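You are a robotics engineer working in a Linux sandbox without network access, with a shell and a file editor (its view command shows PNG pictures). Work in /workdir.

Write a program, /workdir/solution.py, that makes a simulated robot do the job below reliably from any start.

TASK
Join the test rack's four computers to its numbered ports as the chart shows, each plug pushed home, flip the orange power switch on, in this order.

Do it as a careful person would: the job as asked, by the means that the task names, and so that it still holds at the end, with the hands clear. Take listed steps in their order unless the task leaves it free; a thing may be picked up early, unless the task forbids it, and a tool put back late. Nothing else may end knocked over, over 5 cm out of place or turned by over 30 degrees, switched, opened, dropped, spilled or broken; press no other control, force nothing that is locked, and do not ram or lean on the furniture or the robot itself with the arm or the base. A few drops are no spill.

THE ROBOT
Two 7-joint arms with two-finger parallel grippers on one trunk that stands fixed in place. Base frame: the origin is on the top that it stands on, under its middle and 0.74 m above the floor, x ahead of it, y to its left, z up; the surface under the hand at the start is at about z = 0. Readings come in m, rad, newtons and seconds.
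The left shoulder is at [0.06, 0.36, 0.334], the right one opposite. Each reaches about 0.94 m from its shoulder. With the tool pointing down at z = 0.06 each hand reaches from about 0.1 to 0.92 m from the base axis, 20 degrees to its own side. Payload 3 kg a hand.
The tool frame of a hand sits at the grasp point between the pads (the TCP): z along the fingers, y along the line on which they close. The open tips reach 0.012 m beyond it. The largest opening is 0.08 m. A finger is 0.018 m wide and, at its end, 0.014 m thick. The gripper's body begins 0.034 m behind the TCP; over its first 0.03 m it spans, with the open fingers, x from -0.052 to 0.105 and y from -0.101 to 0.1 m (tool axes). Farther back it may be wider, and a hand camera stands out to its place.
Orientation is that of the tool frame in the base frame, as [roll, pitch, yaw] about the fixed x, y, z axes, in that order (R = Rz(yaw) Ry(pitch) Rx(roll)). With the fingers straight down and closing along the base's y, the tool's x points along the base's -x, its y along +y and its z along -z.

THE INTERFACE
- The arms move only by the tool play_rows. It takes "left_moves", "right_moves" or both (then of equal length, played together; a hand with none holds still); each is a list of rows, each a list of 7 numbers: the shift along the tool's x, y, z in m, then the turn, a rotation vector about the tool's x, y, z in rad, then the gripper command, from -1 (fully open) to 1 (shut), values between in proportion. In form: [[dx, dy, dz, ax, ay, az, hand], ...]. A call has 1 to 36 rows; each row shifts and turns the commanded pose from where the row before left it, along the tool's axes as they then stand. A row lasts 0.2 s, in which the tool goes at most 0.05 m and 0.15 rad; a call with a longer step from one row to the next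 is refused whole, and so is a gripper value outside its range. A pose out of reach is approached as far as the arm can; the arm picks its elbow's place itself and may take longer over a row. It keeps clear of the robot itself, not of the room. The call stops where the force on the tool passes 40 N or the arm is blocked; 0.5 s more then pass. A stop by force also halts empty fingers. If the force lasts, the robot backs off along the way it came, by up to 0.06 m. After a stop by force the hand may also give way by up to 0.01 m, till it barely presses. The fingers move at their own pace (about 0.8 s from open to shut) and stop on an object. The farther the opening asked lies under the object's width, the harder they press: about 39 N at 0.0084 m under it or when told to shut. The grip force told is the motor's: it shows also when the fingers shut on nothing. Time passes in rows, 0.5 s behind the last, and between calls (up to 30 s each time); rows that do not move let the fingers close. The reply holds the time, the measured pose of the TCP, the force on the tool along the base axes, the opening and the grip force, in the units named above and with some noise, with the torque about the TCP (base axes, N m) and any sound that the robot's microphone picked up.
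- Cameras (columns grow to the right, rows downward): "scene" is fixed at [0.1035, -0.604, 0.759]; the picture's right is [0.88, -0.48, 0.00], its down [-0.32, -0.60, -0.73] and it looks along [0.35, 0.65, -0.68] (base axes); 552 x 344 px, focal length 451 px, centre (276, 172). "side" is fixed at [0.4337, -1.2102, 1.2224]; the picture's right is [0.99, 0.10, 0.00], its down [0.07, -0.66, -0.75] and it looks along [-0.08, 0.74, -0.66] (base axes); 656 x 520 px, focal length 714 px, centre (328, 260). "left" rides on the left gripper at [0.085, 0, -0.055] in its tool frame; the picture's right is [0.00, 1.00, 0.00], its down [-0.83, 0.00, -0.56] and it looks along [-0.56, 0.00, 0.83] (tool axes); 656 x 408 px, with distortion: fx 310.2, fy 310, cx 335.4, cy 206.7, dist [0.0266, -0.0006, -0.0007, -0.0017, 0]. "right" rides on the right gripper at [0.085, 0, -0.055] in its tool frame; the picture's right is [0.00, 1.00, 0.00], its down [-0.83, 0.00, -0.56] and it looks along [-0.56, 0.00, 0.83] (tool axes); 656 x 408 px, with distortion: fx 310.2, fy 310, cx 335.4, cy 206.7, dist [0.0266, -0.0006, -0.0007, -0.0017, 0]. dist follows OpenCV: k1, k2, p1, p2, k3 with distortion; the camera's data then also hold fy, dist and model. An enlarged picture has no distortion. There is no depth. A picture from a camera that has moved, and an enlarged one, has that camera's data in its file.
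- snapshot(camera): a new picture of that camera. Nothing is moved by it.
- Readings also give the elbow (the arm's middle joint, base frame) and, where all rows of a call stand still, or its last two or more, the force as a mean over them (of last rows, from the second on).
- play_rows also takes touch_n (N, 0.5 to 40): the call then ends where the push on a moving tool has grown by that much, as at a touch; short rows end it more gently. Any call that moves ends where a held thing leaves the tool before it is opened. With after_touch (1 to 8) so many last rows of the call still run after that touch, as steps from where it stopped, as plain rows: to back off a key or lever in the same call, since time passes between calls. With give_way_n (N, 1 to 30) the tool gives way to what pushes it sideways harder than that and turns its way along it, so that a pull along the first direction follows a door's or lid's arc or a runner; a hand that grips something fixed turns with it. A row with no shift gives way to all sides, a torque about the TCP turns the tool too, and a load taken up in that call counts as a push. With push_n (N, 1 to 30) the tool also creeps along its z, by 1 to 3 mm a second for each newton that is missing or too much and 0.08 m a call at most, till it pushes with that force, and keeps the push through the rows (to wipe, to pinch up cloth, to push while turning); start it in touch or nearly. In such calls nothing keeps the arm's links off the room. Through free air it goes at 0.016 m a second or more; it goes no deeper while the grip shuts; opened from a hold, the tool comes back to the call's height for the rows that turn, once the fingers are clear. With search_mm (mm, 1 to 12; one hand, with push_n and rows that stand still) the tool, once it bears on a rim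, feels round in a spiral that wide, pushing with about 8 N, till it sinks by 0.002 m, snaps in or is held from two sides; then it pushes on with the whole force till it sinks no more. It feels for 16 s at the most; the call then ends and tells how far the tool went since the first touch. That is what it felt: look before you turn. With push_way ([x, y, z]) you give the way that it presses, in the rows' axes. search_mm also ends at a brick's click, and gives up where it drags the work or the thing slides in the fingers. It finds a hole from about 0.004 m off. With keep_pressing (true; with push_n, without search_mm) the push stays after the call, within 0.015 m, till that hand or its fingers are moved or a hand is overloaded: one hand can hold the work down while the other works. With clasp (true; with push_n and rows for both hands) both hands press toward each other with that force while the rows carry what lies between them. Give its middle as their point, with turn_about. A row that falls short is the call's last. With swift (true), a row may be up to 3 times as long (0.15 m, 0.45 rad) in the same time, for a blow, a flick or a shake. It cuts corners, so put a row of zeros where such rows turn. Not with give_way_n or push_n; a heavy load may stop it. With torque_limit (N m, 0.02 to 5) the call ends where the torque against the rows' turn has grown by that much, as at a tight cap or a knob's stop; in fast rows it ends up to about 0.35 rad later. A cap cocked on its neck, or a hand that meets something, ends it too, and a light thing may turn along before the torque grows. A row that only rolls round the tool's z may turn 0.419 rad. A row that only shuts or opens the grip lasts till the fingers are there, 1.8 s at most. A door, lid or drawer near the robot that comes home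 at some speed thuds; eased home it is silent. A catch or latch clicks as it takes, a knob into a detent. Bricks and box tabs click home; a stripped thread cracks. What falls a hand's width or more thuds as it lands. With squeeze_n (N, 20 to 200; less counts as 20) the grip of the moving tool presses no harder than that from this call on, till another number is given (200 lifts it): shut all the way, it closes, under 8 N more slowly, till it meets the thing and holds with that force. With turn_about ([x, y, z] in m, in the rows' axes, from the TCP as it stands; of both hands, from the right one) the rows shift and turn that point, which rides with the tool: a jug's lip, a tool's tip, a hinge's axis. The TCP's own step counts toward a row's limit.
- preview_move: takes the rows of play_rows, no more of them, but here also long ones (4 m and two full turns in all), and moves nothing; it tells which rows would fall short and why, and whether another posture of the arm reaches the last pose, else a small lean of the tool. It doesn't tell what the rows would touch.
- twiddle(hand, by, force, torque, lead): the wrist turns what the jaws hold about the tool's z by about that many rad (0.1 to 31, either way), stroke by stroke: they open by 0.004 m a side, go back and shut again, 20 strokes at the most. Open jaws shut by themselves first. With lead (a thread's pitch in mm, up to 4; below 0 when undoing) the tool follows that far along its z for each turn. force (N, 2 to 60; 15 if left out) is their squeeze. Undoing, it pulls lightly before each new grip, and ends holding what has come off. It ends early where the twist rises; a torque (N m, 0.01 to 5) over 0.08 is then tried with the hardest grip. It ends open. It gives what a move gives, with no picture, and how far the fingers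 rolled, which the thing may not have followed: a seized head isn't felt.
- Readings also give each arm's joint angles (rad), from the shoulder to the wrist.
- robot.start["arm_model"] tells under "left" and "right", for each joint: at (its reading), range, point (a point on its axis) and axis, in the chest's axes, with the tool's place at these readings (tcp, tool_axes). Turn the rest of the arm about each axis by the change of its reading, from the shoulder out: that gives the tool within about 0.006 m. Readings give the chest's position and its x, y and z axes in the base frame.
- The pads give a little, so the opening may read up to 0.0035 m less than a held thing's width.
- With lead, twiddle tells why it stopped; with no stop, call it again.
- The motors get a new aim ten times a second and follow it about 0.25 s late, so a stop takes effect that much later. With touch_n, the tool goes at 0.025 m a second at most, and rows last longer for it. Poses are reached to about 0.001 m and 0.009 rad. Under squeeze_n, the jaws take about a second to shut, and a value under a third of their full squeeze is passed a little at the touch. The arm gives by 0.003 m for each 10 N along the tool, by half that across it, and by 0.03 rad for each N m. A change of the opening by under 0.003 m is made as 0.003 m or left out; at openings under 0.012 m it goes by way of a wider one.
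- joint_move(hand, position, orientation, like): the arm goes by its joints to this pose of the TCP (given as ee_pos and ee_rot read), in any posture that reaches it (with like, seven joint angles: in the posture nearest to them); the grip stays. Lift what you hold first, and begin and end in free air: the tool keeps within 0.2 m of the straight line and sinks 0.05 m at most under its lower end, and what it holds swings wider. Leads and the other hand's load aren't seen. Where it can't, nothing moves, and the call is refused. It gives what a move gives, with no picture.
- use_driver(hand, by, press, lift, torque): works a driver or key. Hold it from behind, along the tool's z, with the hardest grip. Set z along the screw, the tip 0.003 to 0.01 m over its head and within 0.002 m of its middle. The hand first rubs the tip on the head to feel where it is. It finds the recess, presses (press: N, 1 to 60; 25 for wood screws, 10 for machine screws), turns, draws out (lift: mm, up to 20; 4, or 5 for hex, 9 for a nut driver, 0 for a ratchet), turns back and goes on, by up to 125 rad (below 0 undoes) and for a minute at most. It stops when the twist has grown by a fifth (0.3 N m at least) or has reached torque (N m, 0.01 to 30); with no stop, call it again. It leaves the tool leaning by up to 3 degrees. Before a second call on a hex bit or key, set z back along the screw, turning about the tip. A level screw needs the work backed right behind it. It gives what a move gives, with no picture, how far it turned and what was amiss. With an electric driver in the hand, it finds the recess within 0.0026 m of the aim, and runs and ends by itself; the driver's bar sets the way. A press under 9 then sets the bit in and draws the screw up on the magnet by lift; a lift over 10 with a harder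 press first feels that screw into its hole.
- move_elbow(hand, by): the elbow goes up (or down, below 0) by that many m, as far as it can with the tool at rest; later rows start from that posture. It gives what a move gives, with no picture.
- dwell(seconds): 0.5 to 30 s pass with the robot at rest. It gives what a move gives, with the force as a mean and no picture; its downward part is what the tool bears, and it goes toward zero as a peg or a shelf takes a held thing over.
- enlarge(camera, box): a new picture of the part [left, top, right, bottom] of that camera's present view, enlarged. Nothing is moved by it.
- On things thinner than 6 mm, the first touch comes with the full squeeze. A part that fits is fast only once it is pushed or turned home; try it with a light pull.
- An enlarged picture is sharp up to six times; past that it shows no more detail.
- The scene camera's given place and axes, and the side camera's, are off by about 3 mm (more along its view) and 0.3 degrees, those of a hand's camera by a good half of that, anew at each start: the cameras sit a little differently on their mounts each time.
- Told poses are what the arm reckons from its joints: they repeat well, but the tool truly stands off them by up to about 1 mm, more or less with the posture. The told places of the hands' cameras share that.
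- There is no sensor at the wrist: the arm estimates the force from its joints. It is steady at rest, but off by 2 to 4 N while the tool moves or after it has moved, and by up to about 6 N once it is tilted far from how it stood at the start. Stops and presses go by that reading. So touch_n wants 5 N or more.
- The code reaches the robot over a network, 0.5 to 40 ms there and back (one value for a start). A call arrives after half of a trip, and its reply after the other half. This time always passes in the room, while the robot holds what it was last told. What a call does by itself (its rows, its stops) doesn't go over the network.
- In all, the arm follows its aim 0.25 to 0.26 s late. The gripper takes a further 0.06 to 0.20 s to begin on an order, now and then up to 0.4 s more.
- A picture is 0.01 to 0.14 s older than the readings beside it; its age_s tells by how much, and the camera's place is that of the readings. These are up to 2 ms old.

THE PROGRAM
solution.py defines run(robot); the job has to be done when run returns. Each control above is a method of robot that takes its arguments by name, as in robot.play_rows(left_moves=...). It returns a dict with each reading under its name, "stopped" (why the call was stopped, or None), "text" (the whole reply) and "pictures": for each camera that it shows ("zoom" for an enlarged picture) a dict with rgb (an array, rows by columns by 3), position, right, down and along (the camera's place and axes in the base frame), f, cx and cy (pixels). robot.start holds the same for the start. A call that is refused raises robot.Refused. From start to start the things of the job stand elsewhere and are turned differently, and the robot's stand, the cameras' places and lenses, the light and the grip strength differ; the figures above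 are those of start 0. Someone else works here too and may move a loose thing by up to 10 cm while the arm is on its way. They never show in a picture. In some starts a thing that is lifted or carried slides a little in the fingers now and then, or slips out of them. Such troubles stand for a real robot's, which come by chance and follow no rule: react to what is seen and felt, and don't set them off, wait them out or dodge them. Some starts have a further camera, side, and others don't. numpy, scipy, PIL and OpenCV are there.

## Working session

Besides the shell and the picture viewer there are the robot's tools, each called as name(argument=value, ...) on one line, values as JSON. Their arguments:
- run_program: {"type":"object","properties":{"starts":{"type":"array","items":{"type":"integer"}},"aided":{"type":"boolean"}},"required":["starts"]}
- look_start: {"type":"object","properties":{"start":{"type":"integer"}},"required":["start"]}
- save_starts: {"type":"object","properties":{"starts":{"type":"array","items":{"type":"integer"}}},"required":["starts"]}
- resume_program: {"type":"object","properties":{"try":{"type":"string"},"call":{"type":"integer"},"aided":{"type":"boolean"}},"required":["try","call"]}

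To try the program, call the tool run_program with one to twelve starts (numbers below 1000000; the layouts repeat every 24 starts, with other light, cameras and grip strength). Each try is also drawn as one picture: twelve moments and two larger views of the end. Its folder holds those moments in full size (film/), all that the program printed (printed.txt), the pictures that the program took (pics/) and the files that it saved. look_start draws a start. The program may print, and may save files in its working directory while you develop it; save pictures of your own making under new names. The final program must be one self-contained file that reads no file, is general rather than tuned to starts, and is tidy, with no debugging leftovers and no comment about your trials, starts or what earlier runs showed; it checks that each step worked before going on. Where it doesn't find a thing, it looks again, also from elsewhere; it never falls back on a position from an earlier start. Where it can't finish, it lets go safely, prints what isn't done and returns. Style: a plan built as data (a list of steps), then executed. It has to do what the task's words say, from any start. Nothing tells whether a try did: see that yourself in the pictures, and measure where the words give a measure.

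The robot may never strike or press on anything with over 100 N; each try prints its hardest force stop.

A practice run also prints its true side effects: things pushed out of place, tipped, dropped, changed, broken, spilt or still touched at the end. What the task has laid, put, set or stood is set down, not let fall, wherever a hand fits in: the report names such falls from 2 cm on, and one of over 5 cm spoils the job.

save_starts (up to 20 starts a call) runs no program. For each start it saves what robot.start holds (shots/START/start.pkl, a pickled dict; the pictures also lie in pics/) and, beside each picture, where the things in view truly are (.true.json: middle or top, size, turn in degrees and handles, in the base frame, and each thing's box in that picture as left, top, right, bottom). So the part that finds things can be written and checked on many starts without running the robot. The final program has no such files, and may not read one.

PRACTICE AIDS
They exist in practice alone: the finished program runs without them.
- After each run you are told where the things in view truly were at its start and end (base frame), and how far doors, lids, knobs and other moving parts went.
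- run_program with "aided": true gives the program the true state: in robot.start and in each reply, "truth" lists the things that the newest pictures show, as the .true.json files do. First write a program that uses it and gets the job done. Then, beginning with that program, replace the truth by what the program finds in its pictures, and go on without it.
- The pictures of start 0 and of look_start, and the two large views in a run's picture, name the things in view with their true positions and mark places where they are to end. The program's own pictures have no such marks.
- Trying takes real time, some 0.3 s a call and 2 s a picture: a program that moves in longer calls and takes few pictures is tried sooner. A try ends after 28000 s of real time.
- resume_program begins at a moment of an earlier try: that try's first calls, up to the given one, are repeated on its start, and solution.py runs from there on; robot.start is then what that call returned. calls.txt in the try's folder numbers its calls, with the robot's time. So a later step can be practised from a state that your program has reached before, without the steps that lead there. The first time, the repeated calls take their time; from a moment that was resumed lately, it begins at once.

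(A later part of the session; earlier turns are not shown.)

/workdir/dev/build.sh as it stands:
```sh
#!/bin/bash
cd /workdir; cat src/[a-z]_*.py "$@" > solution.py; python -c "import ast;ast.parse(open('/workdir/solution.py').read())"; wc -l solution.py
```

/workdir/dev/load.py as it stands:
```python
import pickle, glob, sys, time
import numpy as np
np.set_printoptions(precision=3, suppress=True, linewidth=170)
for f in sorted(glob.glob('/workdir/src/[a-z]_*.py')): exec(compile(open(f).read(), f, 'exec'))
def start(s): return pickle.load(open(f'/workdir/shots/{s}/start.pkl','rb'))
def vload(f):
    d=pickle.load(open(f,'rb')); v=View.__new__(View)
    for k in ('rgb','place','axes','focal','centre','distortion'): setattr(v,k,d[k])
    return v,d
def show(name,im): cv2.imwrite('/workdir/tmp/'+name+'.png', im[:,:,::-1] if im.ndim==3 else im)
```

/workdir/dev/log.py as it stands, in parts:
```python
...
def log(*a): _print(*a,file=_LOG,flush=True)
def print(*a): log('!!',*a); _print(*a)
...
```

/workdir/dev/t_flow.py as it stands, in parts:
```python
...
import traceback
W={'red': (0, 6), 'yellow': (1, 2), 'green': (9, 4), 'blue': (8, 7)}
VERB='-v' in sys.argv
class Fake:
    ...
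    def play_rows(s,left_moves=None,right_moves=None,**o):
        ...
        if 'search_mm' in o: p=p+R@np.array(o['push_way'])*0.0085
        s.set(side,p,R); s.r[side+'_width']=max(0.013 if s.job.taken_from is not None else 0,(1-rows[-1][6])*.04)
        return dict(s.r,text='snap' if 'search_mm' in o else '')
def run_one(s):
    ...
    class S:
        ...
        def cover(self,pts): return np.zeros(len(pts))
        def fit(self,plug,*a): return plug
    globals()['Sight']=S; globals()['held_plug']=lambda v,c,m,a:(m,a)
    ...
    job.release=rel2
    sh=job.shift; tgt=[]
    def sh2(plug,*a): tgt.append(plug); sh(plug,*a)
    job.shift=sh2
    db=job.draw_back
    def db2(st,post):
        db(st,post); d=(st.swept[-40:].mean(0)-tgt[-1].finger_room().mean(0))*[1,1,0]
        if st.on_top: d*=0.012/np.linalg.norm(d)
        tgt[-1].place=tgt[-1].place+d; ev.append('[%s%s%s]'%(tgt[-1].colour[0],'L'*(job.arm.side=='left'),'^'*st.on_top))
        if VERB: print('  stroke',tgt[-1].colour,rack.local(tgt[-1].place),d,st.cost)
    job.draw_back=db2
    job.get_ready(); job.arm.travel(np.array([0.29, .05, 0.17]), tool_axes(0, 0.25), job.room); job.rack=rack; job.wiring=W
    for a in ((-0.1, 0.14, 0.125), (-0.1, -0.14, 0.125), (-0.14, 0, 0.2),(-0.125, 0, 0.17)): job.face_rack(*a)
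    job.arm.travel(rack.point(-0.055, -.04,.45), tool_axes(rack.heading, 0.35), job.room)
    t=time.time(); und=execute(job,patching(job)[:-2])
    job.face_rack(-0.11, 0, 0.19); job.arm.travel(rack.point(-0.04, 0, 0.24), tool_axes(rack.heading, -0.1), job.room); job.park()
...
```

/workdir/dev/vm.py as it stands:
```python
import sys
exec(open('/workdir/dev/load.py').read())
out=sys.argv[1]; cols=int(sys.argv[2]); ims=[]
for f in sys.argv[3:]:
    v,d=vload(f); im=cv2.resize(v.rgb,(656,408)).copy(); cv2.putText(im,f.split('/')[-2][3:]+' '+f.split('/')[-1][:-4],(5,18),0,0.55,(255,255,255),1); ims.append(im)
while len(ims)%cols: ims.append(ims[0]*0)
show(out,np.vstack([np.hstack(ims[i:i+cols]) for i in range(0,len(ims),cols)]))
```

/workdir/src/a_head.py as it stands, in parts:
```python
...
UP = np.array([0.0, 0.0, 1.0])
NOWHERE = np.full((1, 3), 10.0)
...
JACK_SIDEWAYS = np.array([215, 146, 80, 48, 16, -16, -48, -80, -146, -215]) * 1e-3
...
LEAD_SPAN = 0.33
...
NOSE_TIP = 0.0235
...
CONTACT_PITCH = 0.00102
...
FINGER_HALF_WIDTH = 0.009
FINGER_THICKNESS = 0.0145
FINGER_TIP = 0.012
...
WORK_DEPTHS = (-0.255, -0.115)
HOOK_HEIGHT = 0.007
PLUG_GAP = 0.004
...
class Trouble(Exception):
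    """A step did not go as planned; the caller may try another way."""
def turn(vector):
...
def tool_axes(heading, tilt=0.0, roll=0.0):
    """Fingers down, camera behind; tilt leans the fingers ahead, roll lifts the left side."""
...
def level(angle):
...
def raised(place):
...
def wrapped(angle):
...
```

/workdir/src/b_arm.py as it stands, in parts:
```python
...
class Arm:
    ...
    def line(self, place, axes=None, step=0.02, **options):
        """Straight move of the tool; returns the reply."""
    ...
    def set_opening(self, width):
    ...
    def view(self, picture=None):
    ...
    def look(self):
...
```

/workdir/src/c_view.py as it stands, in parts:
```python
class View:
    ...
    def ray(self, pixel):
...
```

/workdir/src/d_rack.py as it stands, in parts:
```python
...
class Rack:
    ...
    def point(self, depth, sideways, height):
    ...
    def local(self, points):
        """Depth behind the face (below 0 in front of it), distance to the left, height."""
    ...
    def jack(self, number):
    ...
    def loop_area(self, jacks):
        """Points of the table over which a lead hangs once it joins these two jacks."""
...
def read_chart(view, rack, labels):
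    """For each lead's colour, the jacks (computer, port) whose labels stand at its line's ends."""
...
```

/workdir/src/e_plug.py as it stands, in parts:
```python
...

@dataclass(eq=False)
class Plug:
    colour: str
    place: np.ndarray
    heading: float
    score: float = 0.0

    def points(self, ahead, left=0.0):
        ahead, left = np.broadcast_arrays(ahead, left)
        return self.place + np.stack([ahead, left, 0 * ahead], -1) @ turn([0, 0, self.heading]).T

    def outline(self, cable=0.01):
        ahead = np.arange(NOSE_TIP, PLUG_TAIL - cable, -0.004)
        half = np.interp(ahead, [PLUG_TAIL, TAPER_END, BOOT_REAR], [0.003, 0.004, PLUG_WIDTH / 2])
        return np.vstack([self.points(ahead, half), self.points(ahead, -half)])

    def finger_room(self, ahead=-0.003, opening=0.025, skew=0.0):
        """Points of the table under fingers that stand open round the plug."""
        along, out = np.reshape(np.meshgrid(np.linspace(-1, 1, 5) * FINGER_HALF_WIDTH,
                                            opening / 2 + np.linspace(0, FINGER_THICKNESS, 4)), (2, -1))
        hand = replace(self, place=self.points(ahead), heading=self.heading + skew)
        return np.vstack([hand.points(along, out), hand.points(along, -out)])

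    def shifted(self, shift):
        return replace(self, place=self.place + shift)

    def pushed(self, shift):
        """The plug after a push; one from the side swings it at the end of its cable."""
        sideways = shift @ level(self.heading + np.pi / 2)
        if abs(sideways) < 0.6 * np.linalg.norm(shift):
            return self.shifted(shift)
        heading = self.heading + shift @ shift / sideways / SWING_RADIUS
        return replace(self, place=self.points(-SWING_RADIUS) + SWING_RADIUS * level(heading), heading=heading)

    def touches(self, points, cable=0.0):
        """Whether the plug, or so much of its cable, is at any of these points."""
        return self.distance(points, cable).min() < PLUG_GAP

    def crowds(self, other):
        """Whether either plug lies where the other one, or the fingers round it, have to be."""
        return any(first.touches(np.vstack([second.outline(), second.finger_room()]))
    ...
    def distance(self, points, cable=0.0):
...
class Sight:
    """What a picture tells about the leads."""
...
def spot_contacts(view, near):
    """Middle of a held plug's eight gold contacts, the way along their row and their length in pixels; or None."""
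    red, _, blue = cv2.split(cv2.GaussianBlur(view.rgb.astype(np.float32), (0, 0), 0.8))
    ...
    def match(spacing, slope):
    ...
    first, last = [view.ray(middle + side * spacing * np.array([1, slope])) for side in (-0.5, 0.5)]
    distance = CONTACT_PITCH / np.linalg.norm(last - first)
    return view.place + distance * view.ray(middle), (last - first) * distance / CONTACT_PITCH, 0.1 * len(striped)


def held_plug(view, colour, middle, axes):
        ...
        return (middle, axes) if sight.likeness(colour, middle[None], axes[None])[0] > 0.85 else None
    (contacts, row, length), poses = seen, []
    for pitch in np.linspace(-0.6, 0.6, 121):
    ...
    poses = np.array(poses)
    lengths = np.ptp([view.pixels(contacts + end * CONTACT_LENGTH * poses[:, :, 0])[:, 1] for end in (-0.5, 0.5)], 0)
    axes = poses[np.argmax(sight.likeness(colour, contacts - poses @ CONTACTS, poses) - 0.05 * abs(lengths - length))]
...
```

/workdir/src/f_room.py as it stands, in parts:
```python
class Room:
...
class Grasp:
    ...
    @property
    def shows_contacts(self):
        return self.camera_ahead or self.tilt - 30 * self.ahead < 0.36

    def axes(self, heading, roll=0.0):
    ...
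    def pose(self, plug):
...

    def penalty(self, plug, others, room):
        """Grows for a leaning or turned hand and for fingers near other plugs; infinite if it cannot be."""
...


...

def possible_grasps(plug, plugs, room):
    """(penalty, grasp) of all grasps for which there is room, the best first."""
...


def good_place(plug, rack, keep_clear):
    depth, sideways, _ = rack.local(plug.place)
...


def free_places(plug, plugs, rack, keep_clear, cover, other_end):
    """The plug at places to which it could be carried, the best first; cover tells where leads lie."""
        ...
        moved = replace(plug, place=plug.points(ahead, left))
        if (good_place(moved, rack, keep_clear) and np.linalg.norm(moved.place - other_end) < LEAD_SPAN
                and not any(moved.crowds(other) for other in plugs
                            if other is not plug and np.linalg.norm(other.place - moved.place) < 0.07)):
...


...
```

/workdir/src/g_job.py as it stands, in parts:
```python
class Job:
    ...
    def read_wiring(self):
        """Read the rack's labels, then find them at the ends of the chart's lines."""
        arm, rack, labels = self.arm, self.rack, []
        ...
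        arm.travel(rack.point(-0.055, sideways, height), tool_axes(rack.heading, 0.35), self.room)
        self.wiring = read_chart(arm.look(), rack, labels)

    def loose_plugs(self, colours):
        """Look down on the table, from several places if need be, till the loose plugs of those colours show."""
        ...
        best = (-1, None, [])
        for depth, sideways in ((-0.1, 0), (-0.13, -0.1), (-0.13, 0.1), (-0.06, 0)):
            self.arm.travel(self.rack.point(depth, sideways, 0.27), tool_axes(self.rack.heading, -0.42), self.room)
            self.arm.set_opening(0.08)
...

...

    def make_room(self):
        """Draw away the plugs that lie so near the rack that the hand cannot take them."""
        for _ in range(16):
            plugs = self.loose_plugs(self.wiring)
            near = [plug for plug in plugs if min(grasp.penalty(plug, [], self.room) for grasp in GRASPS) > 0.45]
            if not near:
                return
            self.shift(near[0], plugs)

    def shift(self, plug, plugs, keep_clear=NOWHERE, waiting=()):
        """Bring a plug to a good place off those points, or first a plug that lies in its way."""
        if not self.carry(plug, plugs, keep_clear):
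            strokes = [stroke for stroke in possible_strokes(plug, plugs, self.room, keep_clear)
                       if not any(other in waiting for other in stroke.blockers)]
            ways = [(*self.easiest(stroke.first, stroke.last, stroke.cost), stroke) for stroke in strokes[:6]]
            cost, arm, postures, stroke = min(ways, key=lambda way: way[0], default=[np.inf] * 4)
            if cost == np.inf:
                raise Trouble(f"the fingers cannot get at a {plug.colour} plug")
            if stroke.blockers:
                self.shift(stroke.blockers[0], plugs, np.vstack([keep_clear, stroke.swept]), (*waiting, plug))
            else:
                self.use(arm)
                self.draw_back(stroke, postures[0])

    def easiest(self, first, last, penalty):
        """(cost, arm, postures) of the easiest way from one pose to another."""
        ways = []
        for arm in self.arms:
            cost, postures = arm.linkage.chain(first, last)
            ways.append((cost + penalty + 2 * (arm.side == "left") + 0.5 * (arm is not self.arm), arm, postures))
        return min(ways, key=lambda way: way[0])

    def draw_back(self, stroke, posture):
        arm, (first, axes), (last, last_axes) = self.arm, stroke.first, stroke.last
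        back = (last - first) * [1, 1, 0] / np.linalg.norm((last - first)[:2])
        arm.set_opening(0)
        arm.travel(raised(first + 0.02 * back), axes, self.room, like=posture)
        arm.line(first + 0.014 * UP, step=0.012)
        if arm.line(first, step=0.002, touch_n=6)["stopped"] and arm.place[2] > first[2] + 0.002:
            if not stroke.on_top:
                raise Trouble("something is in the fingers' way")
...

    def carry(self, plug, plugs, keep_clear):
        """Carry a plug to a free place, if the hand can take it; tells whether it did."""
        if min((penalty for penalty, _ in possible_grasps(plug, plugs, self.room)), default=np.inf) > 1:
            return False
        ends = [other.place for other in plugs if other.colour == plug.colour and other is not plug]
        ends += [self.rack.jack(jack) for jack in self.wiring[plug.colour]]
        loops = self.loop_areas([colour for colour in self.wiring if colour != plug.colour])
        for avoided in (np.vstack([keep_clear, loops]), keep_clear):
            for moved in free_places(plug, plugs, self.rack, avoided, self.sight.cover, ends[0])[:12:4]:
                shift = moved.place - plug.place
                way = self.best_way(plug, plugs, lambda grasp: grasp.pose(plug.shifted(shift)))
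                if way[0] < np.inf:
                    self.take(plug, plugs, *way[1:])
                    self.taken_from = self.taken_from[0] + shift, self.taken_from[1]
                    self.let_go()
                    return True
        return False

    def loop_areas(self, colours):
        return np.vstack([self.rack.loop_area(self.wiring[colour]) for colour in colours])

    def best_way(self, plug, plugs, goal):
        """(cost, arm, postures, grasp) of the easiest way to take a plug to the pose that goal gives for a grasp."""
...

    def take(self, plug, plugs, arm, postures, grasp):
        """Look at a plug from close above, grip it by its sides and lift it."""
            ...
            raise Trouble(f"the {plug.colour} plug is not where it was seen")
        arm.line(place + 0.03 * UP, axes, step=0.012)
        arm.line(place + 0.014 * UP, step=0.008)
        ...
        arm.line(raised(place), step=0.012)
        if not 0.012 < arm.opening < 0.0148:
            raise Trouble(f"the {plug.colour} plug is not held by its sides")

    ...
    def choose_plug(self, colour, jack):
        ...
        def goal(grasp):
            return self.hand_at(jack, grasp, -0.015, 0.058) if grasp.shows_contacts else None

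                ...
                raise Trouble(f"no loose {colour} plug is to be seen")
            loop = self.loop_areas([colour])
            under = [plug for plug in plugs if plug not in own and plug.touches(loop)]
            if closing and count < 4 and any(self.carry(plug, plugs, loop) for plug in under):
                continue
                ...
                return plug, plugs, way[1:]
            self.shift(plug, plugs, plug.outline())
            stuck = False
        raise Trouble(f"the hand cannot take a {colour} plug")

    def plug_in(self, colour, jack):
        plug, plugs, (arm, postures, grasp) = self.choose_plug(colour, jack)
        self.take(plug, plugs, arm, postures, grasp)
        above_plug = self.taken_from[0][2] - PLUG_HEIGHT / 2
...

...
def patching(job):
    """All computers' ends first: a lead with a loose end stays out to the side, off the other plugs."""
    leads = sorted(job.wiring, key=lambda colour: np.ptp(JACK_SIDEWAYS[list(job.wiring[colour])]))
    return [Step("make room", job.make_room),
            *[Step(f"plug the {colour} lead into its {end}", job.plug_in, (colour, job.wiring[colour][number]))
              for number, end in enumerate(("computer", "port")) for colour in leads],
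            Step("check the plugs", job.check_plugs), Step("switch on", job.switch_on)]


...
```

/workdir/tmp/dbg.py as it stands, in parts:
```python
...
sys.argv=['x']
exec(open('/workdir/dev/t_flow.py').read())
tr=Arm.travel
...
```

```bash
cd /workdir && cat > dev/ed.py <<'EOF'
def sub(p,a,b,new):
    s=open(p).read(); i=s.index(a); j=s.index(b,i) if b else len(s)
    open(p,'w').write(s[:i]+new+s[j:])
def rep(p,a,b):
    s=open(p).read(); assert s.count(a)==1,(p,s.count(a),a); open(p,'w').write(s.replace(a,b))
H,B,C,D,E,F,G=['/workdir/src/%s.py'%n for n in 'a_head b_arm c_view d_rack e_plug f_room g_job'.split()]
EOF
python - <<'EOF'
exec(open('/workdir/dev/ed.py').read())
rep(E,'''"""Middle of a held plug's eight gold contacts, the way along their row and their length in pixels; or None."""''','''"""Middle of a held plug's eight gold contacts and their length in pixels; or None."""''')
rep(E,'''    distance = CONTACT_PITCH / np.linalg.norm(last - first)
    return view.place + distance * view.ray(middle), (last - first) * distance / CONTACT_PITCH, 0.1 * len(striped)
''','''    return view.place + CONTACT_PITCH / np.linalg.norm(last - first) * view.ray(middle), 0.1 * len(striped)
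''')
sub(E,"    (contacts, row, length), poses = seen, []","    lengths =",'''    contacts, length = seen
    poses = np.array([axes @ turn([0, pitch, 0]) for pitch in np.linspace(-0.6, 0.6, 121)])
''')
sub(F,"    def penalty(self, plug","def possible_grasps",'''    def margins(self, plug, others, room):
        """How far the fingers stay from other plugs, and the hand from the room."""
        fingers = plug.finger_room(self.ahead, self.opening, self.skew)
        return (min((other.distance(fingers).min() for other in others if other is not plug), default=1.0),
                room.clearance(*self.pose(plug), self.opening))

    def penalty(self, plug, others, room):
        """Grows for a leaning or turned hand and for fingers near other plugs; infinite if it cannot be."""
        gap, clear = self.margins(plug, others, room)
        if gap < 0.002 or clear < 0.003:
            return np.inf
        return (16 * self.skew ** 2 + 4 * (self.tilt - 0.1) ** 2 + 4 * abs(self.roll) + 0.7 * self.camera_ahead
                + 100 * abs(self.ahead + 0.003) + 100 * max(0, 0.025 - self.opening)
                + 300 * max(0, PLUG_GAP - gap) + 200 * max(0, 0.006 - clear))


GRASPS = [Grasp(skew, tilt, roll, ahead, opening + 0.02 * abs(skew), camera_ahead)
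          for skew in (0, 0.2, -0.2, 0.4, -0.4) for tilt in (0.05, 0.25, 0.45) for roll in (0, 0.12, -0.12)
          for ahead in (-0.003, -0.007, 0.001, 0.009, 0.02) for opening in (0.025, 0.021)
          for camera_ahead in (False, True) if ahead < 0.005 or (abs(skew) < 0.3 and tilt < 0.3)]


''')
rep(F,'''    def shows_contacts(self):
        return self.camera_ahead or self.tilt - 30 * self.ahead < 0.36
''','''    def serves_to_plug_in(self):
        """The nose stands free of the fingers, and the camera sees its contacts."""
        return self.ahead < 0.005 and (self.camera_ahead or self.tilt - 30 * self.ahead < 0.36)
''')
sub(F,"def good_place","def free_places",'''def least_penalty(plug, plugs, room):
    return min((penalty for penalty, _ in possible_grasps(plug, plugs, room)), default=np.inf)


def within_reach(plug, rack):
    depth, sideways, _ = rack.local(plug.place)
    return WORK_DEPTHS[0] < depth < WORK_DEPTHS[1] and abs(sideways) < 0.22


''')
rep(F,'''        if (good_place(moved, rack, keep_clear) and np.linalg.norm(moved.place - other_end) < LEAD_SPAN
''','''        if (within_reach(moved, rack) and not moved.touches(keep_clear, 0.08)
                and np.linalg.norm(moved.place - other_end) < LEAD_SPAN
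''')
sub(F,"@dataclass\nclass Stroke",None,'''@dataclass
class Stroke:
    """The shut fingers are set down behind a plug, or on it where they do not fit, and drawn back."""
    cost: float
    first: tuple
    last: tuple
    on_top: bool = False
    swept: object = None
    blockers: tuple = ()


def edge_pose(point, height, heading, tilt):
    """Pose of the shut hand whose fingers' lowest edge lies over that point."""
    axes = tool_axes(heading, tilt)
    return np.r_[point[:2], height] - axes @ [FINGER_HALF_WIDTH, 0, FINGER_TIP], axes


def tips_are_free(edge, heading, plugs, travel=0.0):
    """Whether the shut fingers keep off those plugs, as they stand with their edge there and are drawn back."""
    ahead, left = np.meshgrid(np.arange(2 * FINGER_HALF_WIDTH, -travel - 0.001, -0.003),
                              np.linspace(-1, 1, 7) * FINGER_THICKNESS)
    tips = edge + ahead[..., None] * level(heading) + left[..., None] * level(heading + np.pi / 2)
    return all(plug.distance(tips).min() > 0.002 for plug in plugs)


def raking_strokes(plug, plugs, room):
    """The strokes that bring a plug within the hand's reach."""
    others = [other for other in plugs if other is not plug]
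    for heading in room.rack.heading + 0.2 * np.arange(-15, 16):
        frame, ahead = turn([0, 0, heading]), level(heading)
        length = next((length for length in np.arange(0.018, 0.15, 0.003)
                       if within_reach(plug.pushed(-length * ahead), room.rack)), None)
        if length is None:
            continue
        way = [plug.pushed(-part * ahead) for part in np.linspace(0.008, length, 12)]
        swept = np.vstack([moved.outline(0.06) for moved in way] + [way[-1].finger_room()])
        blockers = tuple(other for other in others if other.touches(swept, 0.1))
        for lane in (0, 0.009, -0.009):
            middle = plug.points(-0.002) + lane * frame[:, 1]
            outline = (plug.outline() - middle) @ frame
            behind = outline[abs(outline[:, 1]) < FINGER_THICKNESS + 0.002, 0].max()
            for lack, tilt in product((0, 0.0015, 0.003, 0.005, 0.008, 0.011, 0.014), (0.1, 0.3, 0.5)):
                edge = middle + (behind + 0.004 + 0.005 * tilt - lack) * ahead
                first = edge_pose(edge, HOOK_HEIGHT, heading, tilt)
                if (lack < 0.004 or tilt > 0.2) and room.clearance(*first, 0) > 0.002 and tips_are_free(edge, heading, others):
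                    last = edge_pose(middle + (min(behind, 0.009) - length) * ahead, 0.005, heading,
                                     max(0.1, tilt - 7 * length))
                    cost = (20 * length + 4 * np.cos(heading - plug.heading) ** 2 + 20 * abs(lane) + 300 * lack
                            + 0.5 * len(blockers) + (heading - room.rack.heading) ** 2)
                    yield Stroke(cost, first, last, lack > 0.002, swept, blockers)
                    break


def parting_strokes(plug, plugs, room):
    """The strokes that push a plug back by its nose, out from beside its neighbours."""
    others, travel = [other for other in plugs if other is not plug], 0.045
    for lane, camera_ahead in product((0, 0.011, -0.011, 0.016, -0.016), (False, True)):
        edges = plug.points([NOSE_TIP + 0.005, NOSE_TIP + 0.005 - travel], lane)
        poses = [edge_pose(edge, 0.005, plug.heading, 0.05) for edge in edges]
        first, last = [(place, axes @ turn(np.pi * camera_ahead * UP)) for place, axes in poses]
        if (tips_are_free(edges[0], plug.heading, others, travel)
                and min(room.clearance(*pose, 0) for pose in (first, last)) > 0.002):
            yield Stroke(50 * abs(lane), first, last)


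''')
sub(G,"    def make_room","    def easiest(self",'''    def make_room(self):
        """Draw away the plugs that lie so near the rack that the hand cannot take them."""
        for _ in range(24):
            plugs = self.loose_plugs(self.wiring)
            near = [plug for plug in plugs if least_penalty(plug, [], self.room) > 0.45]
            if not near:
                return
            if not any(self.shift(plug, plugs) for plug in near):
                raise Trouble(f"the fingers cannot get at a {near[0].colour} plug")

    def shift(self, plug, plugs, keep_clear=NOWHERE, waiting=()):
        """Move a plug toward a free place off those points, or first one in its way; tells whether any was moved."""
        if least_penalty(plug, plugs, self.room) < 1 and self.carry(plug, plugs, keep_clear):
            return True
        if least_penalty(plug, [], self.room) < 0.45:
            bunch = [other for other in plugs if other is not plug and other.crowds(plug)]
            if (any(self.carry(member, plugs, keep_clear) for member in (plug, *bunch))
                    or bunch and self.rake([stroke for member in (plug, *bunch)
                                            for stroke in parting_strokes(member, plugs, self.room)])):
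                return True
            if waiting:
                return False

        def clear_way(stroke):
            return any(self.shift(other, plugs, np.vstack([keep_clear, stroke.swept]), (*waiting, plug))
                       for other in stroke.blockers if other not in waiting)

        return self.rake(raking_strokes(plug, plugs, self.room), clear_way)

    def rake(self, strokes, clear_way=lambda stroke: False):
        """Make the easiest of those strokes, unless its way is cleared instead; tells whether there was one."""
        ways = [(*self.easiest(stroke.first, stroke.last, stroke.cost), stroke)
                for stroke in sorted(strokes, key=lambda stroke: stroke.cost)[:8]]
        cost, arm, postures, stroke = min(ways, key=lambda way: way[0], default=[np.inf] * 4)
        if cost < np.inf and not clear_way(stroke):
            self.use(arm)
            self.draw_back(stroke, postures[0])
        return cost < np.inf

''')
sub(G,"    def carry(self","    def best_way",'''    def carry(self, plug, plugs, keep_clear):
        """Carry a plug to a free place, if the hand can take it; tells whether it did."""
        if not possible_grasps(plug, plugs, self.room):
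            return False
        ends = [other.place for other in plugs if other.colour == plug.colour and other is not plug]
        ends += [self.rack.jack(jack) for jack in self.wiring[plug.colour]]
        leads = list(self.wiring)
        loops = [self.rack.loop_area(self.wiring[colour]) for colour in leads[:leads.index(plug.colour)]]
        for avoided in (np.vstack([keep_clear, *loops]), keep_clear):
            places = free_places(plug, plugs, self.rack, avoided, self.sight.cover, ends[0])
            for shift in [moved.place - plug.place for moved in places[:40:8]]:
                cost, *way = self.best_way(plug, plugs, lambda grasp: grasp.pose(plug.shifted(shift)))
                if cost < np.inf:
                    self.take(plug, *way)
                    self.set_down_at = self.set_down_at[0] + shift, self.set_down_at[1]
                    self.let_go()
                    return True
        return False

''')
sub(G,"    def take(self","        arm.line(place + 0.03 * UP, axes",'''    def take(self, plug, arm, postures, grasp):
        """Look at a plug from close above, grip it by its sides and lift it."""
        self.use(arm)
        place, axes = grasp.pose(plug)
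        arm.set_opening(grasp.opening)
        arm.travel(raised(place), axes, self.room, like=postures[0])
        plugs = Sight(arm.look()).plugs(self.rack, self.seated)
        seen = next((other for other in plugs if other.colour == plug.colour
                     and np.linalg.norm(other.place - plug.place) < 0.008
                     and abs(wrapped(other.heading - plug.heading)) < 0.3), None)
        if seen is None or min(grasp.margins(seen, [other for other in plugs if other.score > 0.85], self.room)) < 0:
            raise Trouble(f"the {plug.colour} plug does not lie as it was seen")
        place, axes = grasp.pose(seen)
''')
rep(G,"if not 0.012 < arm.opening < 0.0148:","if not (0.012 if grasp.ahead < 0.015 else 0.009) < arm.opening < 0.0148:")
s=open(G).read().replace('taken_from','set_down_at').replace('grasp.shows_contacts','grasp.serves_to_plug_in'); open(G,'w').write(s)
rep(G,"self.take(plug, plugs, arm, postures, grasp)","self.take(plug, arm, postures, grasp)")
rep(G,'''            loop = self.loop_areas([colour])
            under = [plug for plug in plugs if plug not in own and plug.touches(loop)]
''','''            loop = self.rack.loop_area(self.wiring[colour])
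            under = [plug for plug in plugs if plug not in own and plug.touches(loop)
                     and least_penalty(plug, plugs, self.room) < 1]
''')
rep(G,'''            self.shift(plug, plugs, plug.outline())
            stuck = False
''','''            if not any(self.shift(plug, plugs, plug.outline()) for plug in own):
                break
            stuck = False
''')
rep(G,'''        self.wiring = read_chart(arm.look(), rack, labels)
''','''        wiring = read_chart(arm.look(), rack, labels)
        self.wiring = dict(sorted(wiring.items(), key=lambda lead: np.ptp(JACK_SIDEWAYS[list(lead[1])])))
''')
rep(G,'''        """Read the rack's labels, then find them at the ends of the chart's lines."""''','''        """Read the rack's labels and find them at the ends of the chart's lines; list short links first."""''')
rep(G,'''    leads = sorted(job.wiring, key=lambda colour: np.ptp(JACK_SIDEWAYS[list(job.wiring[colour])]))
''','')
rep(G,'''job.plug_in, (colour, job.wiring[colour][number]))
              for number, end in enumerate(("computer", "port")) for colour in leads],''','''job.plug_in, (colour, jacks[number]))
              for number, end in enumerate(("computer", "port")) for colour, jacks in job.wiring.items()],''')
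rep(G,'''        for depth, sideways in ((-0.1, 0), (-0.13, -0.1), (-0.13, 0.1), (-0.06, 0)):
''','''        for depth, sideways in np.roll([(-0.1, 0), (-0.13, -0.1), (-0.13, 0.1), (-0.06, 0)], -self.failures, 0):
''')
s=open('/workdir/dev/t_flow.py').read()
s=s.replace('taken_from','set_down_at').replace("W={'red': (0, 6), 'yellow': (1, 2), 'green': (9, 4), 'blue': (8, 7)}","W={'yellow': (1, 2), 'blue': (8, 7), 'green': (9, 4),'red': (0, 6)}")
s=s.replace("        def fit(self,plug,*a): return plug","        def plugs(self,*a): return P")
a=s.index("    sh=job.shift"); b=s.index("    job.draw_back=db2")
s=s[:a]+'''    db=job.draw_back
    def db2(st,post):
        db(st,post); tip=st.first[0]+st.first[1]@[0,0,.012]; d=(st.last[0]-st.first[0])*[1,1,0]; u=d/np.linalg.norm(d)
        p=min(P,key=lambda p:p.distance(tip+0.018*u))
        if st.swept is None: q=p.shifted(0.04*u)
        elif st.on_top: q=p.pushed(0.012*u)
        else:
            q=next(q for l in np.arange(0.018,.2,.003) if within_reach(q:=p.pushed(l*u),rack))
        p.place,p.heading=q.place,q.heading; ev.append('[%s%s%s]'%(p.colour[0],'L'*(job.arm.side=='left'),'^'*st.on_top+'|'*(st.swept is None)+'!'*len(st.blockers)))
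        if VERB: print('  stroke',p.colour,rack.local(p.place),d,st.cost)
'''+s[b:]
open('/workdir/dev/t_flow.py','w').write(s)
EOF
export OMP_NUM_THREADS=1 OPENBLAS_NUM_THREADS=1; (timeout 570 python dev/t_flow.py 0 1 2 3 4 5 6 7 8 9 10 11 > tmp/f1.txt 2>&1 &  timeout 570 python dev/t_flow.py 12 13 14 15 16 17 18 19 20 21 22 23 > tmp/f2.txt 2>&1; wait); cat tmp/f1.txt tmp/f2.txt
```

```text
0 ok [y] (y) [y] (b) [b] yr b g rr (r) yr (g) b g rr calls 252 20s
1 ok [b] (b) [b] (r) [y] (y) [y] yr b g rr yr (gL) b g rr calls 269 32s
2 ok [b] (b) [b] (y) [y] yr b g rr (r) yr (g) b g rr calls 256 25s
3 ok [y] (y) [y] (b) [b] (b) (b) (b) (b) (b) (b) (b) (b) (b) (b) (b) (b) (b) (b) (b) (b) (b) (b) (b) yr b g rr yr b g rr calls 507 58s
4 ok (b) [b] (b) (b) [g] (g) [g^] (r) [y] (y) [y] [g] yr b g rr yr b g rr calls 313 44s
5 ok (b) [b] (y) (r) [y] yr b g rr yr b g rr calls 230 22s
6 ok [y] (y) [y^] [y] (b) [b] yr b g rr yr (gL) b gLr rr calls 259 36s
7 ok (b) (g) [b] (y) yr b g rr (rr) yr b g rr calls 237 26s
8 ok [b] (b) [b] (rr) [y] (y) [y] yr b g rr yr b g rr calls 251 40s
9 ok (g) [b] (bL) [b] (y) (r) [y] yr b g rr yr b g rr calls 261 36s
10 ok (r) [y] (y) [y] (b) [b] yr b g rr yr (g) b g rr calls 255 25s
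11 ok (g) [b] (b) (g) (g) (g) (g) (g) (g) (g) (g) (g) (g) (g) (g) (g) (g) (g) (g) (g) (g) (g) (g) (g) yr b g rr (rr) [y] yr [b] b g rr calls 554 61s
12 ok [b] (b) [b] (y) [y] yr b g rr (r) yr b g rr calls 241 33s
13 ok (y) [y] (b) [b] yr b g rr yr b g rr calls 217 17s
14 ok [y] (y) [y^] [y] (b) [b] yr b g rr (r) yr b g rr calls 248 22s
15 ok [y] (y) [y] [b] (b) [b] yr b g rr yr (g) b g rr calls 249 31s
16 ok (g) [b] (b) [b^] [b] (y) [y] yr b g rr (r) yr b g rr calls 265 27s
   !! line unreachable right [ 0.193 -0.097  0.074]
   !! line unreachable right [ 0.117 -0.09   0.074]
17 ok [b] (b) [b] (y) [y] yr b g rr yr (gL) b g rr calls 246 31s
18 ok (b) [b] yr b g rr (rr) yr (g) b g rr calls 223 29s
19 ok [b] (bL) [bL] (y) [y] y b g rr (r) y b g rr calls 245 29s
20 ok (y) [y] (b) [b] yr b (g) g rr yr b g rr calls 231 24s
21 ok (b) [b] (y) yr b g rr (r) yr (g) b g rr calls 240 24s
22 ok (g) [b] (b) [b] [y] (y) [y] yr b g rr (r) yr b g rr calls 262 26s
23 ok [b] (b) [b] yr b g rr (r) yr b g rr calls 214 16s
```

```bash
cd /workdir && python - <<'EOF'
exec(open('/workdir/dev/ed.py').read())
rep(F,"not moved.touches(keep_clear, 0.08)","not moved.touches(keep_clear, 0.11)")
rep(G,'''        for _ in range(24):
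''','''        for count in range(24):
''')
rep(G,"self.shift(plug, plugs) for plug in near","self.shift(plug, plugs, waiting=plugs if count > 14 else ()) for plug in near")
rep(G,'''        for avoided in (np.vstack([keep_clear, *loops]), keep_clear):''','''        for avoided, limit in ((np.vstack([keep_clear, *loops]), 4), (keep_clear, 4), (keep_clear, 12)):''')
rep(G,'''                if cost < np.inf:
                    self.take(plug, *way)''','''                if cost < limit:
                    self.take(plug, *way)''')
EOF
export OMP_NUM_THREADS=1 OPENBLAS_NUM_THREADS=1; (timeout 570 python dev/t_flow.py 3 11 1 6 > tmp/f1.txt 2>&1 &  timeout 570 python dev/t_flow.py 17 19 9 4 > tmp/f2.txt 2>&1; wait); cat tmp/f1.txt tmp/f2.txt; dev/build.sh dev/log.py
```

```text
3 ok [y] (y) [y] (b) [b] (b) (g) [g] yr b g rr yr b g rr calls 262 25s
11 ok (g) [b] (b) [b] (r) [y] (y) [y] yr b g rr (r) yr b g rr calls 279 59s
1 ok [b] (b) [b] (r) [y] (y) [y] yr b g rr yr (gL) b g rr calls 269 29s
6 ok [y] (y) [y^] [y] (b) [b] yr b g rr yr (gL) b gLr rr calls 259 30s
   !! line unreachable right [ 0.193 -0.097  0.074]
   !! line unreachable right [ 0.117 -0.09   0.074]
17 ok [b] (b) [b] (y) [y] yr b g rr yr (gL) b g rr calls 246 25s
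19 ok [b] (bL) [bL] (y) [y] y b g rr (r) y b g rr calls 245 23s
9 ok (g) [b] (bL) [b] (y) (r) [y] yr b g rr yr b g rr calls 262 31s
4 ok (b) [b] (b) [g] (g) [g^] (r) [y] (y) [y] [g] yr b g rr yr b g rr calls 299 36s
1418 solution.py
```

run_program(starts=[0,4,6,17], aided=true)

```text
start 0: the program ran to its end; ended at 419 s after 274 calls; force stops 0; side effects: none; picture: runs/018_start0/film.png
truly, at the start (base frame, m): red patch lead middle [0.223, 0.264, 0.003]; red plug middle [0.197, 0.14, 0.006], turned 176.0 degrees; red plug middle [0.24, 0.135, 0.006], turned 179.0 degrees; yellow patch lead middle [0.282, 0.273, 0.004]; yellow plug middle [0.336, 0.154, 0.006], turned -146.0 degrees; yellow plug middle [0.37, 0.183, 0.006], turned -150.0 degrees; green patch lead middle [0.185, -0.142, 0.003]; green plug middle [0.184, -0.013, 0.006], turned -9.0 degrees; green plug middle [0.227, -0.021, 0.006], turned -9.0 degrees; blue patch lead middle [0.27, -0.153, 0.003]; blue plug middle [0.297, -0.027, 0.006], turned -22.0 degrees; blue plug middle [0.338, -0.044, 0.006], turned -22.0 degrees; orange power switch middle [0.436, -0.021, 0.089], slid to 0.0 (shut 0.0, open 0.016); patch chart middle [0.644, -0.033, 0.187], turned -91.0 degrees; air station hood middle [0.325, -0.32, 0.032], turned -90.0 degrees; scrap tray middle [0.44, -0.412, 0.011], turned -90.0 degrees
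truly, at the end (base frame, m): red patch lead middle [0.237, 0.286, 0.018]; red plug middle [0.167, 0.137, 0.006], turned 169.0 degrees; red plug middle [0.404, 0.281, 0.048], turned -90.0 degrees; yellow patch lead middle [0.3, 0.262, 0.021]; yellow plug middle [0.296, 0.131, 0.007], turned 132.0 degrees; yellow plug middle [0.404, 0.211, 0.048], turned -90.0 degrees; green patch lead middle [0.238, -0.163, 0.014]; green plug middle [0.184, -0.013, 0.006], turned -1.0 degrees; green plug middle [0.404, -0.151, 0.049], turned -90.0 degrees; blue patch lead middle [0.267, -0.115, 0.014]; blue plug middle [0.269, 0.022, 0.006], turned -18.0 degrees; blue plug middle [0.404, -0.081, 0.048], turned -90.0 degrees; orange power switch middle [0.436, -0.021, 0.089], slid to 0.0 (shut 0.0, open 0.016)
truly, parts that move: orange power switch slides from 0 (shut) to 16 (open) mm: 0 at the start, 0 to 0 on the way, 0 at the end
plug the yellow lead into its port: the yellow plug is not held by its sides
plug the yellow lead into its port: the yellow plug is not held by its sides
plug the yellow lead into its port: the yellow plug is not held by its sides
Not done: plug the yellow lead into its port; plug the blue lead into its port; plug the green lead into its port; plug the red lead into its port; check the plugs; switch on
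END 4 seated, t=419

start 4: the program ran to its end; ended at 651 s after 377 calls; force stops 0; side effects: none; picture: runs/018_start4/film.png
truly, at the start (base frame, m): red patch lead middle [0.283, 0.244, 0.003]; red plug middle [0.217, 0.134, 0.006], turned 159.0 degrees; red plug middle [0.258, 0.118, 0.006], turned 159.0 degrees; yellow patch lead middle [0.371, 0.264, 0.003]; yellow plug middle [0.335, 0.141, 0.006], turned 174.0 degrees; yellow plug middle [0.379, 0.136, 0.006], turned 174.0 degrees; green patch lead middle [0.352, -0.208, 0.008]; green plug middle [0.34, -0.097, 0.006], turned -5.0 degrees; green plug middle [0.384, -0.101, 0.006], turned -5.0 degrees; blue patch lead middle [0.301, -0.118, 0.003]; blue plug middle [0.287, 0.009, 0.006], turned -3.0 degrees; blue plug middle [0.331, 0.007, 0.006], turned -3.0 degrees; orange power switch middle [0.436, -0.021, 0.089], slid to 0.0 (shut 0.0, open 0.016); patch chart middle [0.616, 0.089, 0.187], turned -89.0 degrees; air station hood middle [0.325, -0.32, 0.032], turned -90.0 degrees
truly, at the end (base frame, m): red patch lead middle [0.315, 0.151, 0.032]; red plug middle [0.405, 0.281, 0.048], turned -90.0 degrees; red plug middle [0.404, 0.017, 0.048], turned -90.0 degrees; yellow patch lead middle [0.288, 0.146, 0.026]; yellow plug middle [0.405, 0.145, 0.048], turned -90.0 degrees; yellow plug middle [0.404, 0.211, 0.048], turned -90.0 degrees; green patch lead middle [0.3, -0.039, 0.024]; green plug middle [0.404, 0.081, 0.049], turned -89.0 degrees; green plug middle [0.404, -0.151, 0.048], turned -91.0 degrees; blue patch lead middle [0.287, -0.075, 0.023]; blue plug middle [0.404, -0.015, 0.048], turned -90.0 degrees; blue plug middle [0.404, -0.081, 0.048],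 turned -90.0 degrees; orange power switch middle [0.452, -0.021, 0.089], slid to 0.016 (shut 0.0, open 0.016)
truly, parts that move: orange power switch slides from 0 (shut) to 16 (open) mm: 0 at the start, 0 to 16 on the way, 16 at the end
END 8 seated, t=651

start 6: the program ran to its end; ended at 547 s after 318 calls; force stops 0; side effects: none; picture: runs/018_start6/film.png
truly, at the start (base frame, m): red patch lead middle [0.139, 0.14, 0.003]; red plug middle [0.175, 0.017, 0.006], turned -154.0 degrees; red plug middle [0.214, 0.037, 0.006], turned -154.0 degrees; yellow patch lead middle [0.383, 0.167, 0.003]; yellow plug middle [0.34, 0.05, 0.006], turned 162.0 degrees; yellow plug middle [0.382, 0.037, 0.006], turned 162.0 degrees; green patch lead middle [0.246, -0.238, 0.003]; green plug middle [0.197, -0.124, 0.006], turned 21.0 degrees; green plug middle [0.238, -0.108, 0.006], turned 21.0 degrees; blue patch lead middle [0.335, -0.184, 0.003]; blue plug middle [0.286, -0.065, 0.006], turned 13.0 degrees; blue plug middle [0.329, -0.056, 0.006], turned 13.0 degrees; orange power switch middle [0.436, -0.071, 0.089], slid to 0.0 (shut 0.0, open 0.016); patch chart middle [0.607, -0.003, 0.187], turned -92.0 degrees; air station hood middle [0.325, -0.37, 0.032], turned -90.0 degrees
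truly, at the end (base frame, m): red patch lead middle [0.299, 0.099, 0.031]; red plug middle [0.404, -0.033, 0.048], turned -90.0 degrees; red plug middle [0.404, 0.231, 0.048], turned -90.0 degrees; yellow patch lead middle [0.282, 0.116, 0.024]; yellow plug middle [0.404, 0.095, 0.048], turned -90.0 degrees; yellow plug middle [0.405, 0.161, 0.048], turned -90.0 degrees; green patch lead middle [0.294, -0.081, 0.029]; green plug middle [0.404, 0.031, 0.048], turned -90.0 degrees; green plug middle [0.404, -0.201, 0.048], turned -90.0 degrees; blue patch lead middle [0.281, -0.102, 0.024]; blue plug middle [0.404, -0.065, 0.048], turned -89.0 degrees; blue plug middle [0.404, -0.131, 0.048], turned -90.0 degrees; orange power switch middle [0.452, -0.071, 0.089], slid to 0.016 (shut 0.0, open 0.016)
truly, parts that move: orange power switch slides from 0 (shut) to 16 (open) mm: 0 at the start, 0 to 16 on the way, 16 at the end
END 8 seated, t=547

start 17: the program ran to its end; ended at 707 s after 420 calls; force stops 0; side effects: none; picture: runs/018_start17/film.png
truly, at the start (base frame, m): red patch lead middle [0.123, 0.148, 0.003]; red plug middle [0.181, 0.033, 0.006], turned -143.0 degrees; red plug middle [0.216, 0.059, 0.006], turned -144.0 degrees; yellow patch lead middle [0.273, 0.215, 0.003]; yellow plug middle [0.265, 0.087, 0.006], turned -173.0 degrees; yellow plug middle [0.308, 0.092, 0.006], turned -174.0 degrees; green patch lead middle [0.202, -0.21, 0.003]; green plug middle [0.156, -0.081, 0.006], turned 14.0 degrees; green plug middle [0.192, -0.094, 0.006], turned 18.0 degrees; blue patch lead middle [0.256, -0.181, 0.004]; blue plug middle [0.276, -0.057, 0.006], turned -20.0 degrees; blue plug middle [0.318, -0.066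, 0.006], turned -21.0 degrees; orange power switch middle [0.386, -0.071, 0.089], slid to 0.0 (shut 0.0, open 0.016); patch chart middle [0.559, -0.089, 0.187], turned -90.0 degrees; air station hood middle [0.275, -0.37, 0.032], turned -90.0 degrees
truly, at the end (base frame, m): red patch lead middle [0.248, 0.099, 0.031]; red plug middle [0.355, -0.033, 0.048], turned -90.0 degrees; red plug middle [0.355, 0.231, 0.048], turned -90.0 degrees; yellow patch lead middle [0.231, 0.127, 0.024]; yellow plug middle [0.354, 0.095, 0.048], turned -90.0 degrees; yellow plug middle [0.354, 0.161, 0.048], turned -90.0 degrees; green patch lead middle [0.244, -0.086, 0.026]; green plug middle [0.354, 0.031, 0.049], turned -88.0 degrees; green plug middle [0.354, -0.201, 0.048], turned -91.0 degrees; blue patch lead middle [0.232, -0.104, 0.024]; blue plug middle [0.354, -0.065, 0.048], turned -90.0 degrees; blue plug middle [0.354, -0.131, 0.048], turned -90.0 degrees; orange power switch middle [0.402, -0.071, 0.089], slid to 0.016 (shut 0.0, open 0.016)
truly, parts that move: orange power switch slides from 0 (shut) to 16 (open) mm: 0 at the start, 0 to 16 on the way, 16 at the end
plug the green lead into its port: the arm finds no way to that pose
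plug the green lead into its port: the arm finds no way to that pose
END 8 seated, t=707
```

```bash
cd /workdir; cat > dev/sum.py <<'EOF'
"""one-line-per-action summary of run logs"""
import sys,re
for f in sys.argv[1:]:
    out=[]; push=0
    for l in open(f+'/log.txt'):
        l=l.rstrip()
        if l.startswith('> draw_back'): out.append('[%s]'%('^' if 'top1' in l else 's'))
        elif l.startswith('> take'):
            m=re.search(r'take (\w)\S+ (\w+) .*G\(sk(\S+) t(\S+) r(\S+) a(\S+) o\d+( REV)?',l)
            out.append(m[1]+'L'*(m[2]=='left')+'r'*bool(m[7])+(':sk'+m[3])*(float(m[3])!=0)+(':t'+m[4])*(float(m[4])>.1)+':roll'*(float(m[5])!=0)+(':a'+m[6])*(m[6]!='-3'))
        elif l.startswith('< carry True'): out[-1]='('+out[-1]+')'
        elif l.startswith('PIC',2): pic=l.split()[1][:4]
        elif l.startswith('< held_plug'):
            m=re.search(r'rot\[\s*(\S+)\s+(\S+)',l); out[-1]+='@none' if not m else ('@%.2f'%-float(m[2]))*(abs(float(m[2]))>.035)
        elif l.startswith('> insert'): push=0
        elif l.startswith('!!'): out.append('\n   !!%s %s\n  '%(pic,l[3:100]))
        elif l.startswith('END'): out.append('END%d'%l.count(':'))
        elif 'REFUSED' in l: out.append('REFUSED')
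        elif re.match(r'  \d+ [rl] ',l):
            if 'since the first touch' in l: push+=1
            if 'heard' in l: out.append('<%s%s>'%(l.split('heard:')[1].strip()[:20].replace('snap','ok'),push if push>1 else ''))
            if 'STOP' in l and 'first touch' not in l and 'sank' not in l: out.append('\n   STOP@%s %s\n  '%(pic,l[:150]))
    print(f.split('/')[-1],' '.join(out))
EOF
python dev/sum.py runs/018_*; grep -B12 -A3 -m1 'not held' runs/018_start0/log.txt | cut -c1-220; grep -B8 -A3 'no way' runs/018_start17/log.txt | cut -c1-220; python dev/vm.py a 2 $(ls runs/018_start0/v*.pkl | tail -4)
```

```text
018_start0 [s] (y:t0.25) (y:t0.25) [^] (b) [s] (y:t0.25:roll) yr@0.04 <ok> b <ok> g <ok> rr:sk0.2:a-7 <ok> (r) yr 
   !!v035 plug the yellow lead into its port: the yellow plug is not held by its sides
   yr 
   !!v037 plug the yellow lead into its port: the yellow plug is not held by its sides
   y 
   !!v039 plug the yellow lead into its port: the yellow plug is not held by its sides
   
   !!v039 Not done: plug the yellow lead into its port; plug the blue lead into its port; plug the green le
   END4
018_start17 [s] (b) (b) [s] (y:t0.25:roll) [s] yr <ok> b <ok> (b) [s] gLr:t0.25@0.05 <ok2> rr:sk-0.2:a1 <ok> yr <ok> (gL:t0.25) (gL:t0.25) b <ok> (r:t0.25) g REFUSED REFUSED REFUSED 
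   !!v045 plug the green lead into its port: the arm finds no way to that pose
   g REFUSED REFUSED REFUSED 
   !!v046 plug the green lead into its port: the arm finds no way to that pose
   (g:sk0.2:roll) g:roll <ok2> rr <ok> <click> END8
018_start4 (b) [s] (b) [s] g (REFUSED) [^] (r) [s] (y) [s] yr <ok> b <ok> g <ok2> rr@0.04 <ok> (r:sk0.4:roll) yr@0.05 <ok> b <ok> g:roll <ok2> rr:roll <ok> <click> END8
018_start6 [s] (y) [^] (b) [s] yr:t0.25@0.04 <ok2> b <ok> g REFUSED REFUSED <ok> rr <ok2> yr <ok> (gL) b <ok> gLr <ok> rr <ok2> <click3> END8
  344 r play_ 314.2 64.9 269.8 F 2 -2 -1 w80.0  
  PIC v034_loose_plugs b(404,-81,48|0,89) b(269,22,6|72,90) g(404,-151,49|0,88) g(184,-13,6|89,90) r(404,281,48|0,89) r(167,137,6|-100,90) y(404,211,48|0,89) y(295,131,7|-162,90)
< loose_plugs [y(295,131|-102|0.89) b(269,20|71|0.97) g(184,-14|90|0.94) r(167,136|-101|0.96)]
> take y(295,131|-102|0.89) right [. .] G(sk0.0 t0.05 r0.00 a-3 o25 REV)
  346 r play_ 314.2 64.9 269.7 F 3 -2 -1 w25.5  
  348 r joint 296.0 134.2 73.8 F 1 -2 0 w25.5 [1.1, 0.5, 0.0, 2.2, -0.0, 0.6, -0.2] 
  PIC v035_take b(404,-81,48|0,89) b(269,22,6|72,90) g(404,-151,49|0,88) g(184,-13,6|89,90) r(404,281,48|0,89) r(167,137,6|-100,90) y(404,211,48|0,89) y(295,131,7|-162,90)
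  349 r play_ 294.5 133.6 47.0 F -0 -2 2 w25.5  
  350 r play_ 294.2 133.3 30.3 F 1 -0 1 w25.5  
  352 r play_ 294.3 132.8 16.0 F 0 -2 2 w25.5  
  353 r play_ 294.3 132.8 16.0 F -0 -2 2 w11.1  
  354 r play_ 293.5 133.2 74.3 F 1 -2 -1 w11.1  
!! plug the yellow lead into its port: the yellow plug is not held by its sides
> let_go
  355 r play_ 293.6 133.3 74.0 F 1 -2 -0 w11.1  
  356 r joint 294.4 132.6 73.7 F 1 -2 0 w11.1 [1.1, 0.4, 0.0, 2.2, -0.0, 0.6, -0.2] 
  541 r play_ 143.9 22.9 77.8 F -1 -2 -0 w21.1  
< carry True
  547 r joint 265.6 15.2 269.9 F -1 -2 -1 w21.1 [1.3, -0.1, -0.3, 2.4, 0.3, 1.2, 0.8] 
  548 r play_ 265.6 15.2 269.9 F -1 -2 -2 w79.6  
  PIC v045_loose_plugs b(354,-65,48|0,89) b(354,-131,48|0,89) g(354,-201,48|0,89) g(114,-68,6|98,90) r(355,231,48|0,90) r(145,18,6|-86,90) y(354,95,48|0,89) y(354,161,48|0,89)
< loose_plugs [r(146,19|-87|0.97) g(115,-67|98|0.91)]
> take g(115,-67|98|0.91) right [. .] G(sk0.0 t0.05 r0.00 a-3 o25)
  552 r play_ 265.7 15.2 269.8 F -1 -2 -2 w25.5  
  REFUSED r joint_move was refused: it found no way there; nothing moved [ 0.115 -0.071  0.074] [-0.32  0.27  1.35  2.95 -1.2   0.25  0.49]
  REFUSED r joint_move was refused: it found no way there; nothing moved [ 0.115 -0.071  0.074] [-0.25  0.13  1.35  2.99 -0.9   0.13  0.28]
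  REFUSED r joint_move was refused: it found no way there; nothing moved [ 0.115 -0.071  0.074] [-0.29  0.07  1.48  3.03 -0.6   0.08  0.07]
!! plug the green lead into its port: the arm finds no way to that pose
> let_go
> plug_in green 4
  555 r joint 235.7 -84.2 269.6 F -1 -0 -2 w25.5 [0.2, -0.5, 0.7, 2.6, 0.6, 1.4, 0.4] 
  556 r play_ 235.7 -84.1 269.6 F -1 -0 -2 w79.9  
  PIC v046_loose_plugs b(354,-65,48|0,89) b(354,-131,48|0,89) g(354,-201,48|0,89) g(114,-68,6|98,90) r(355,231,48|0,90) r(145,18,6|-86,90) y(354,95,48|0,89) y(354,161,48|0,89)
< loose_plugs [r(146,18|-87|0.96) g(115,-68|99|0.95)]
> take g(115,-68|99|0.95) right [. .] G(sk0.0 t0.05 r0.00 a-3 o25)
  559 r play_ 235.6 -84.2 270.0 F -1 -1 -2 w24.8  
  561 r joint 175.5 -78.1 201.7 F -1 -2 -1 w24.8 [0.5, -0.5, 0.6, 2.9, 0.5, 1.0, -0.2] 
  REFUSED r joint_move was refused: it found no way there; nothing moved [ 0.116 -0.071  0.074] [-0.33  0.28  1.35  2.95 -1.2   0.25  0.47]
  REFUSED r joint_move was refused: it found no way there; nothing moved [ 0.116 -0.071  0.074] [-0.25  0.13  1.35  2.99 -0.9   0.13  0.26]
  REFUSED r joint_move was refused: it found no way there; nothing moved [ 0.116 -0.071  0.074] [-0.3   0.07  1.48  3.03 -0.6   0.08  0.05]
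!! plug the green lead into its port: the arm finds no way to that pose
> let_go
> plug_in green 4
  563 r joint 236.2 116.0 269.7 F -2 -2 -0 w24.8 [0.0, 0.1, 1.1, 2.2, 0.3, 1.1, 1.0] 
```

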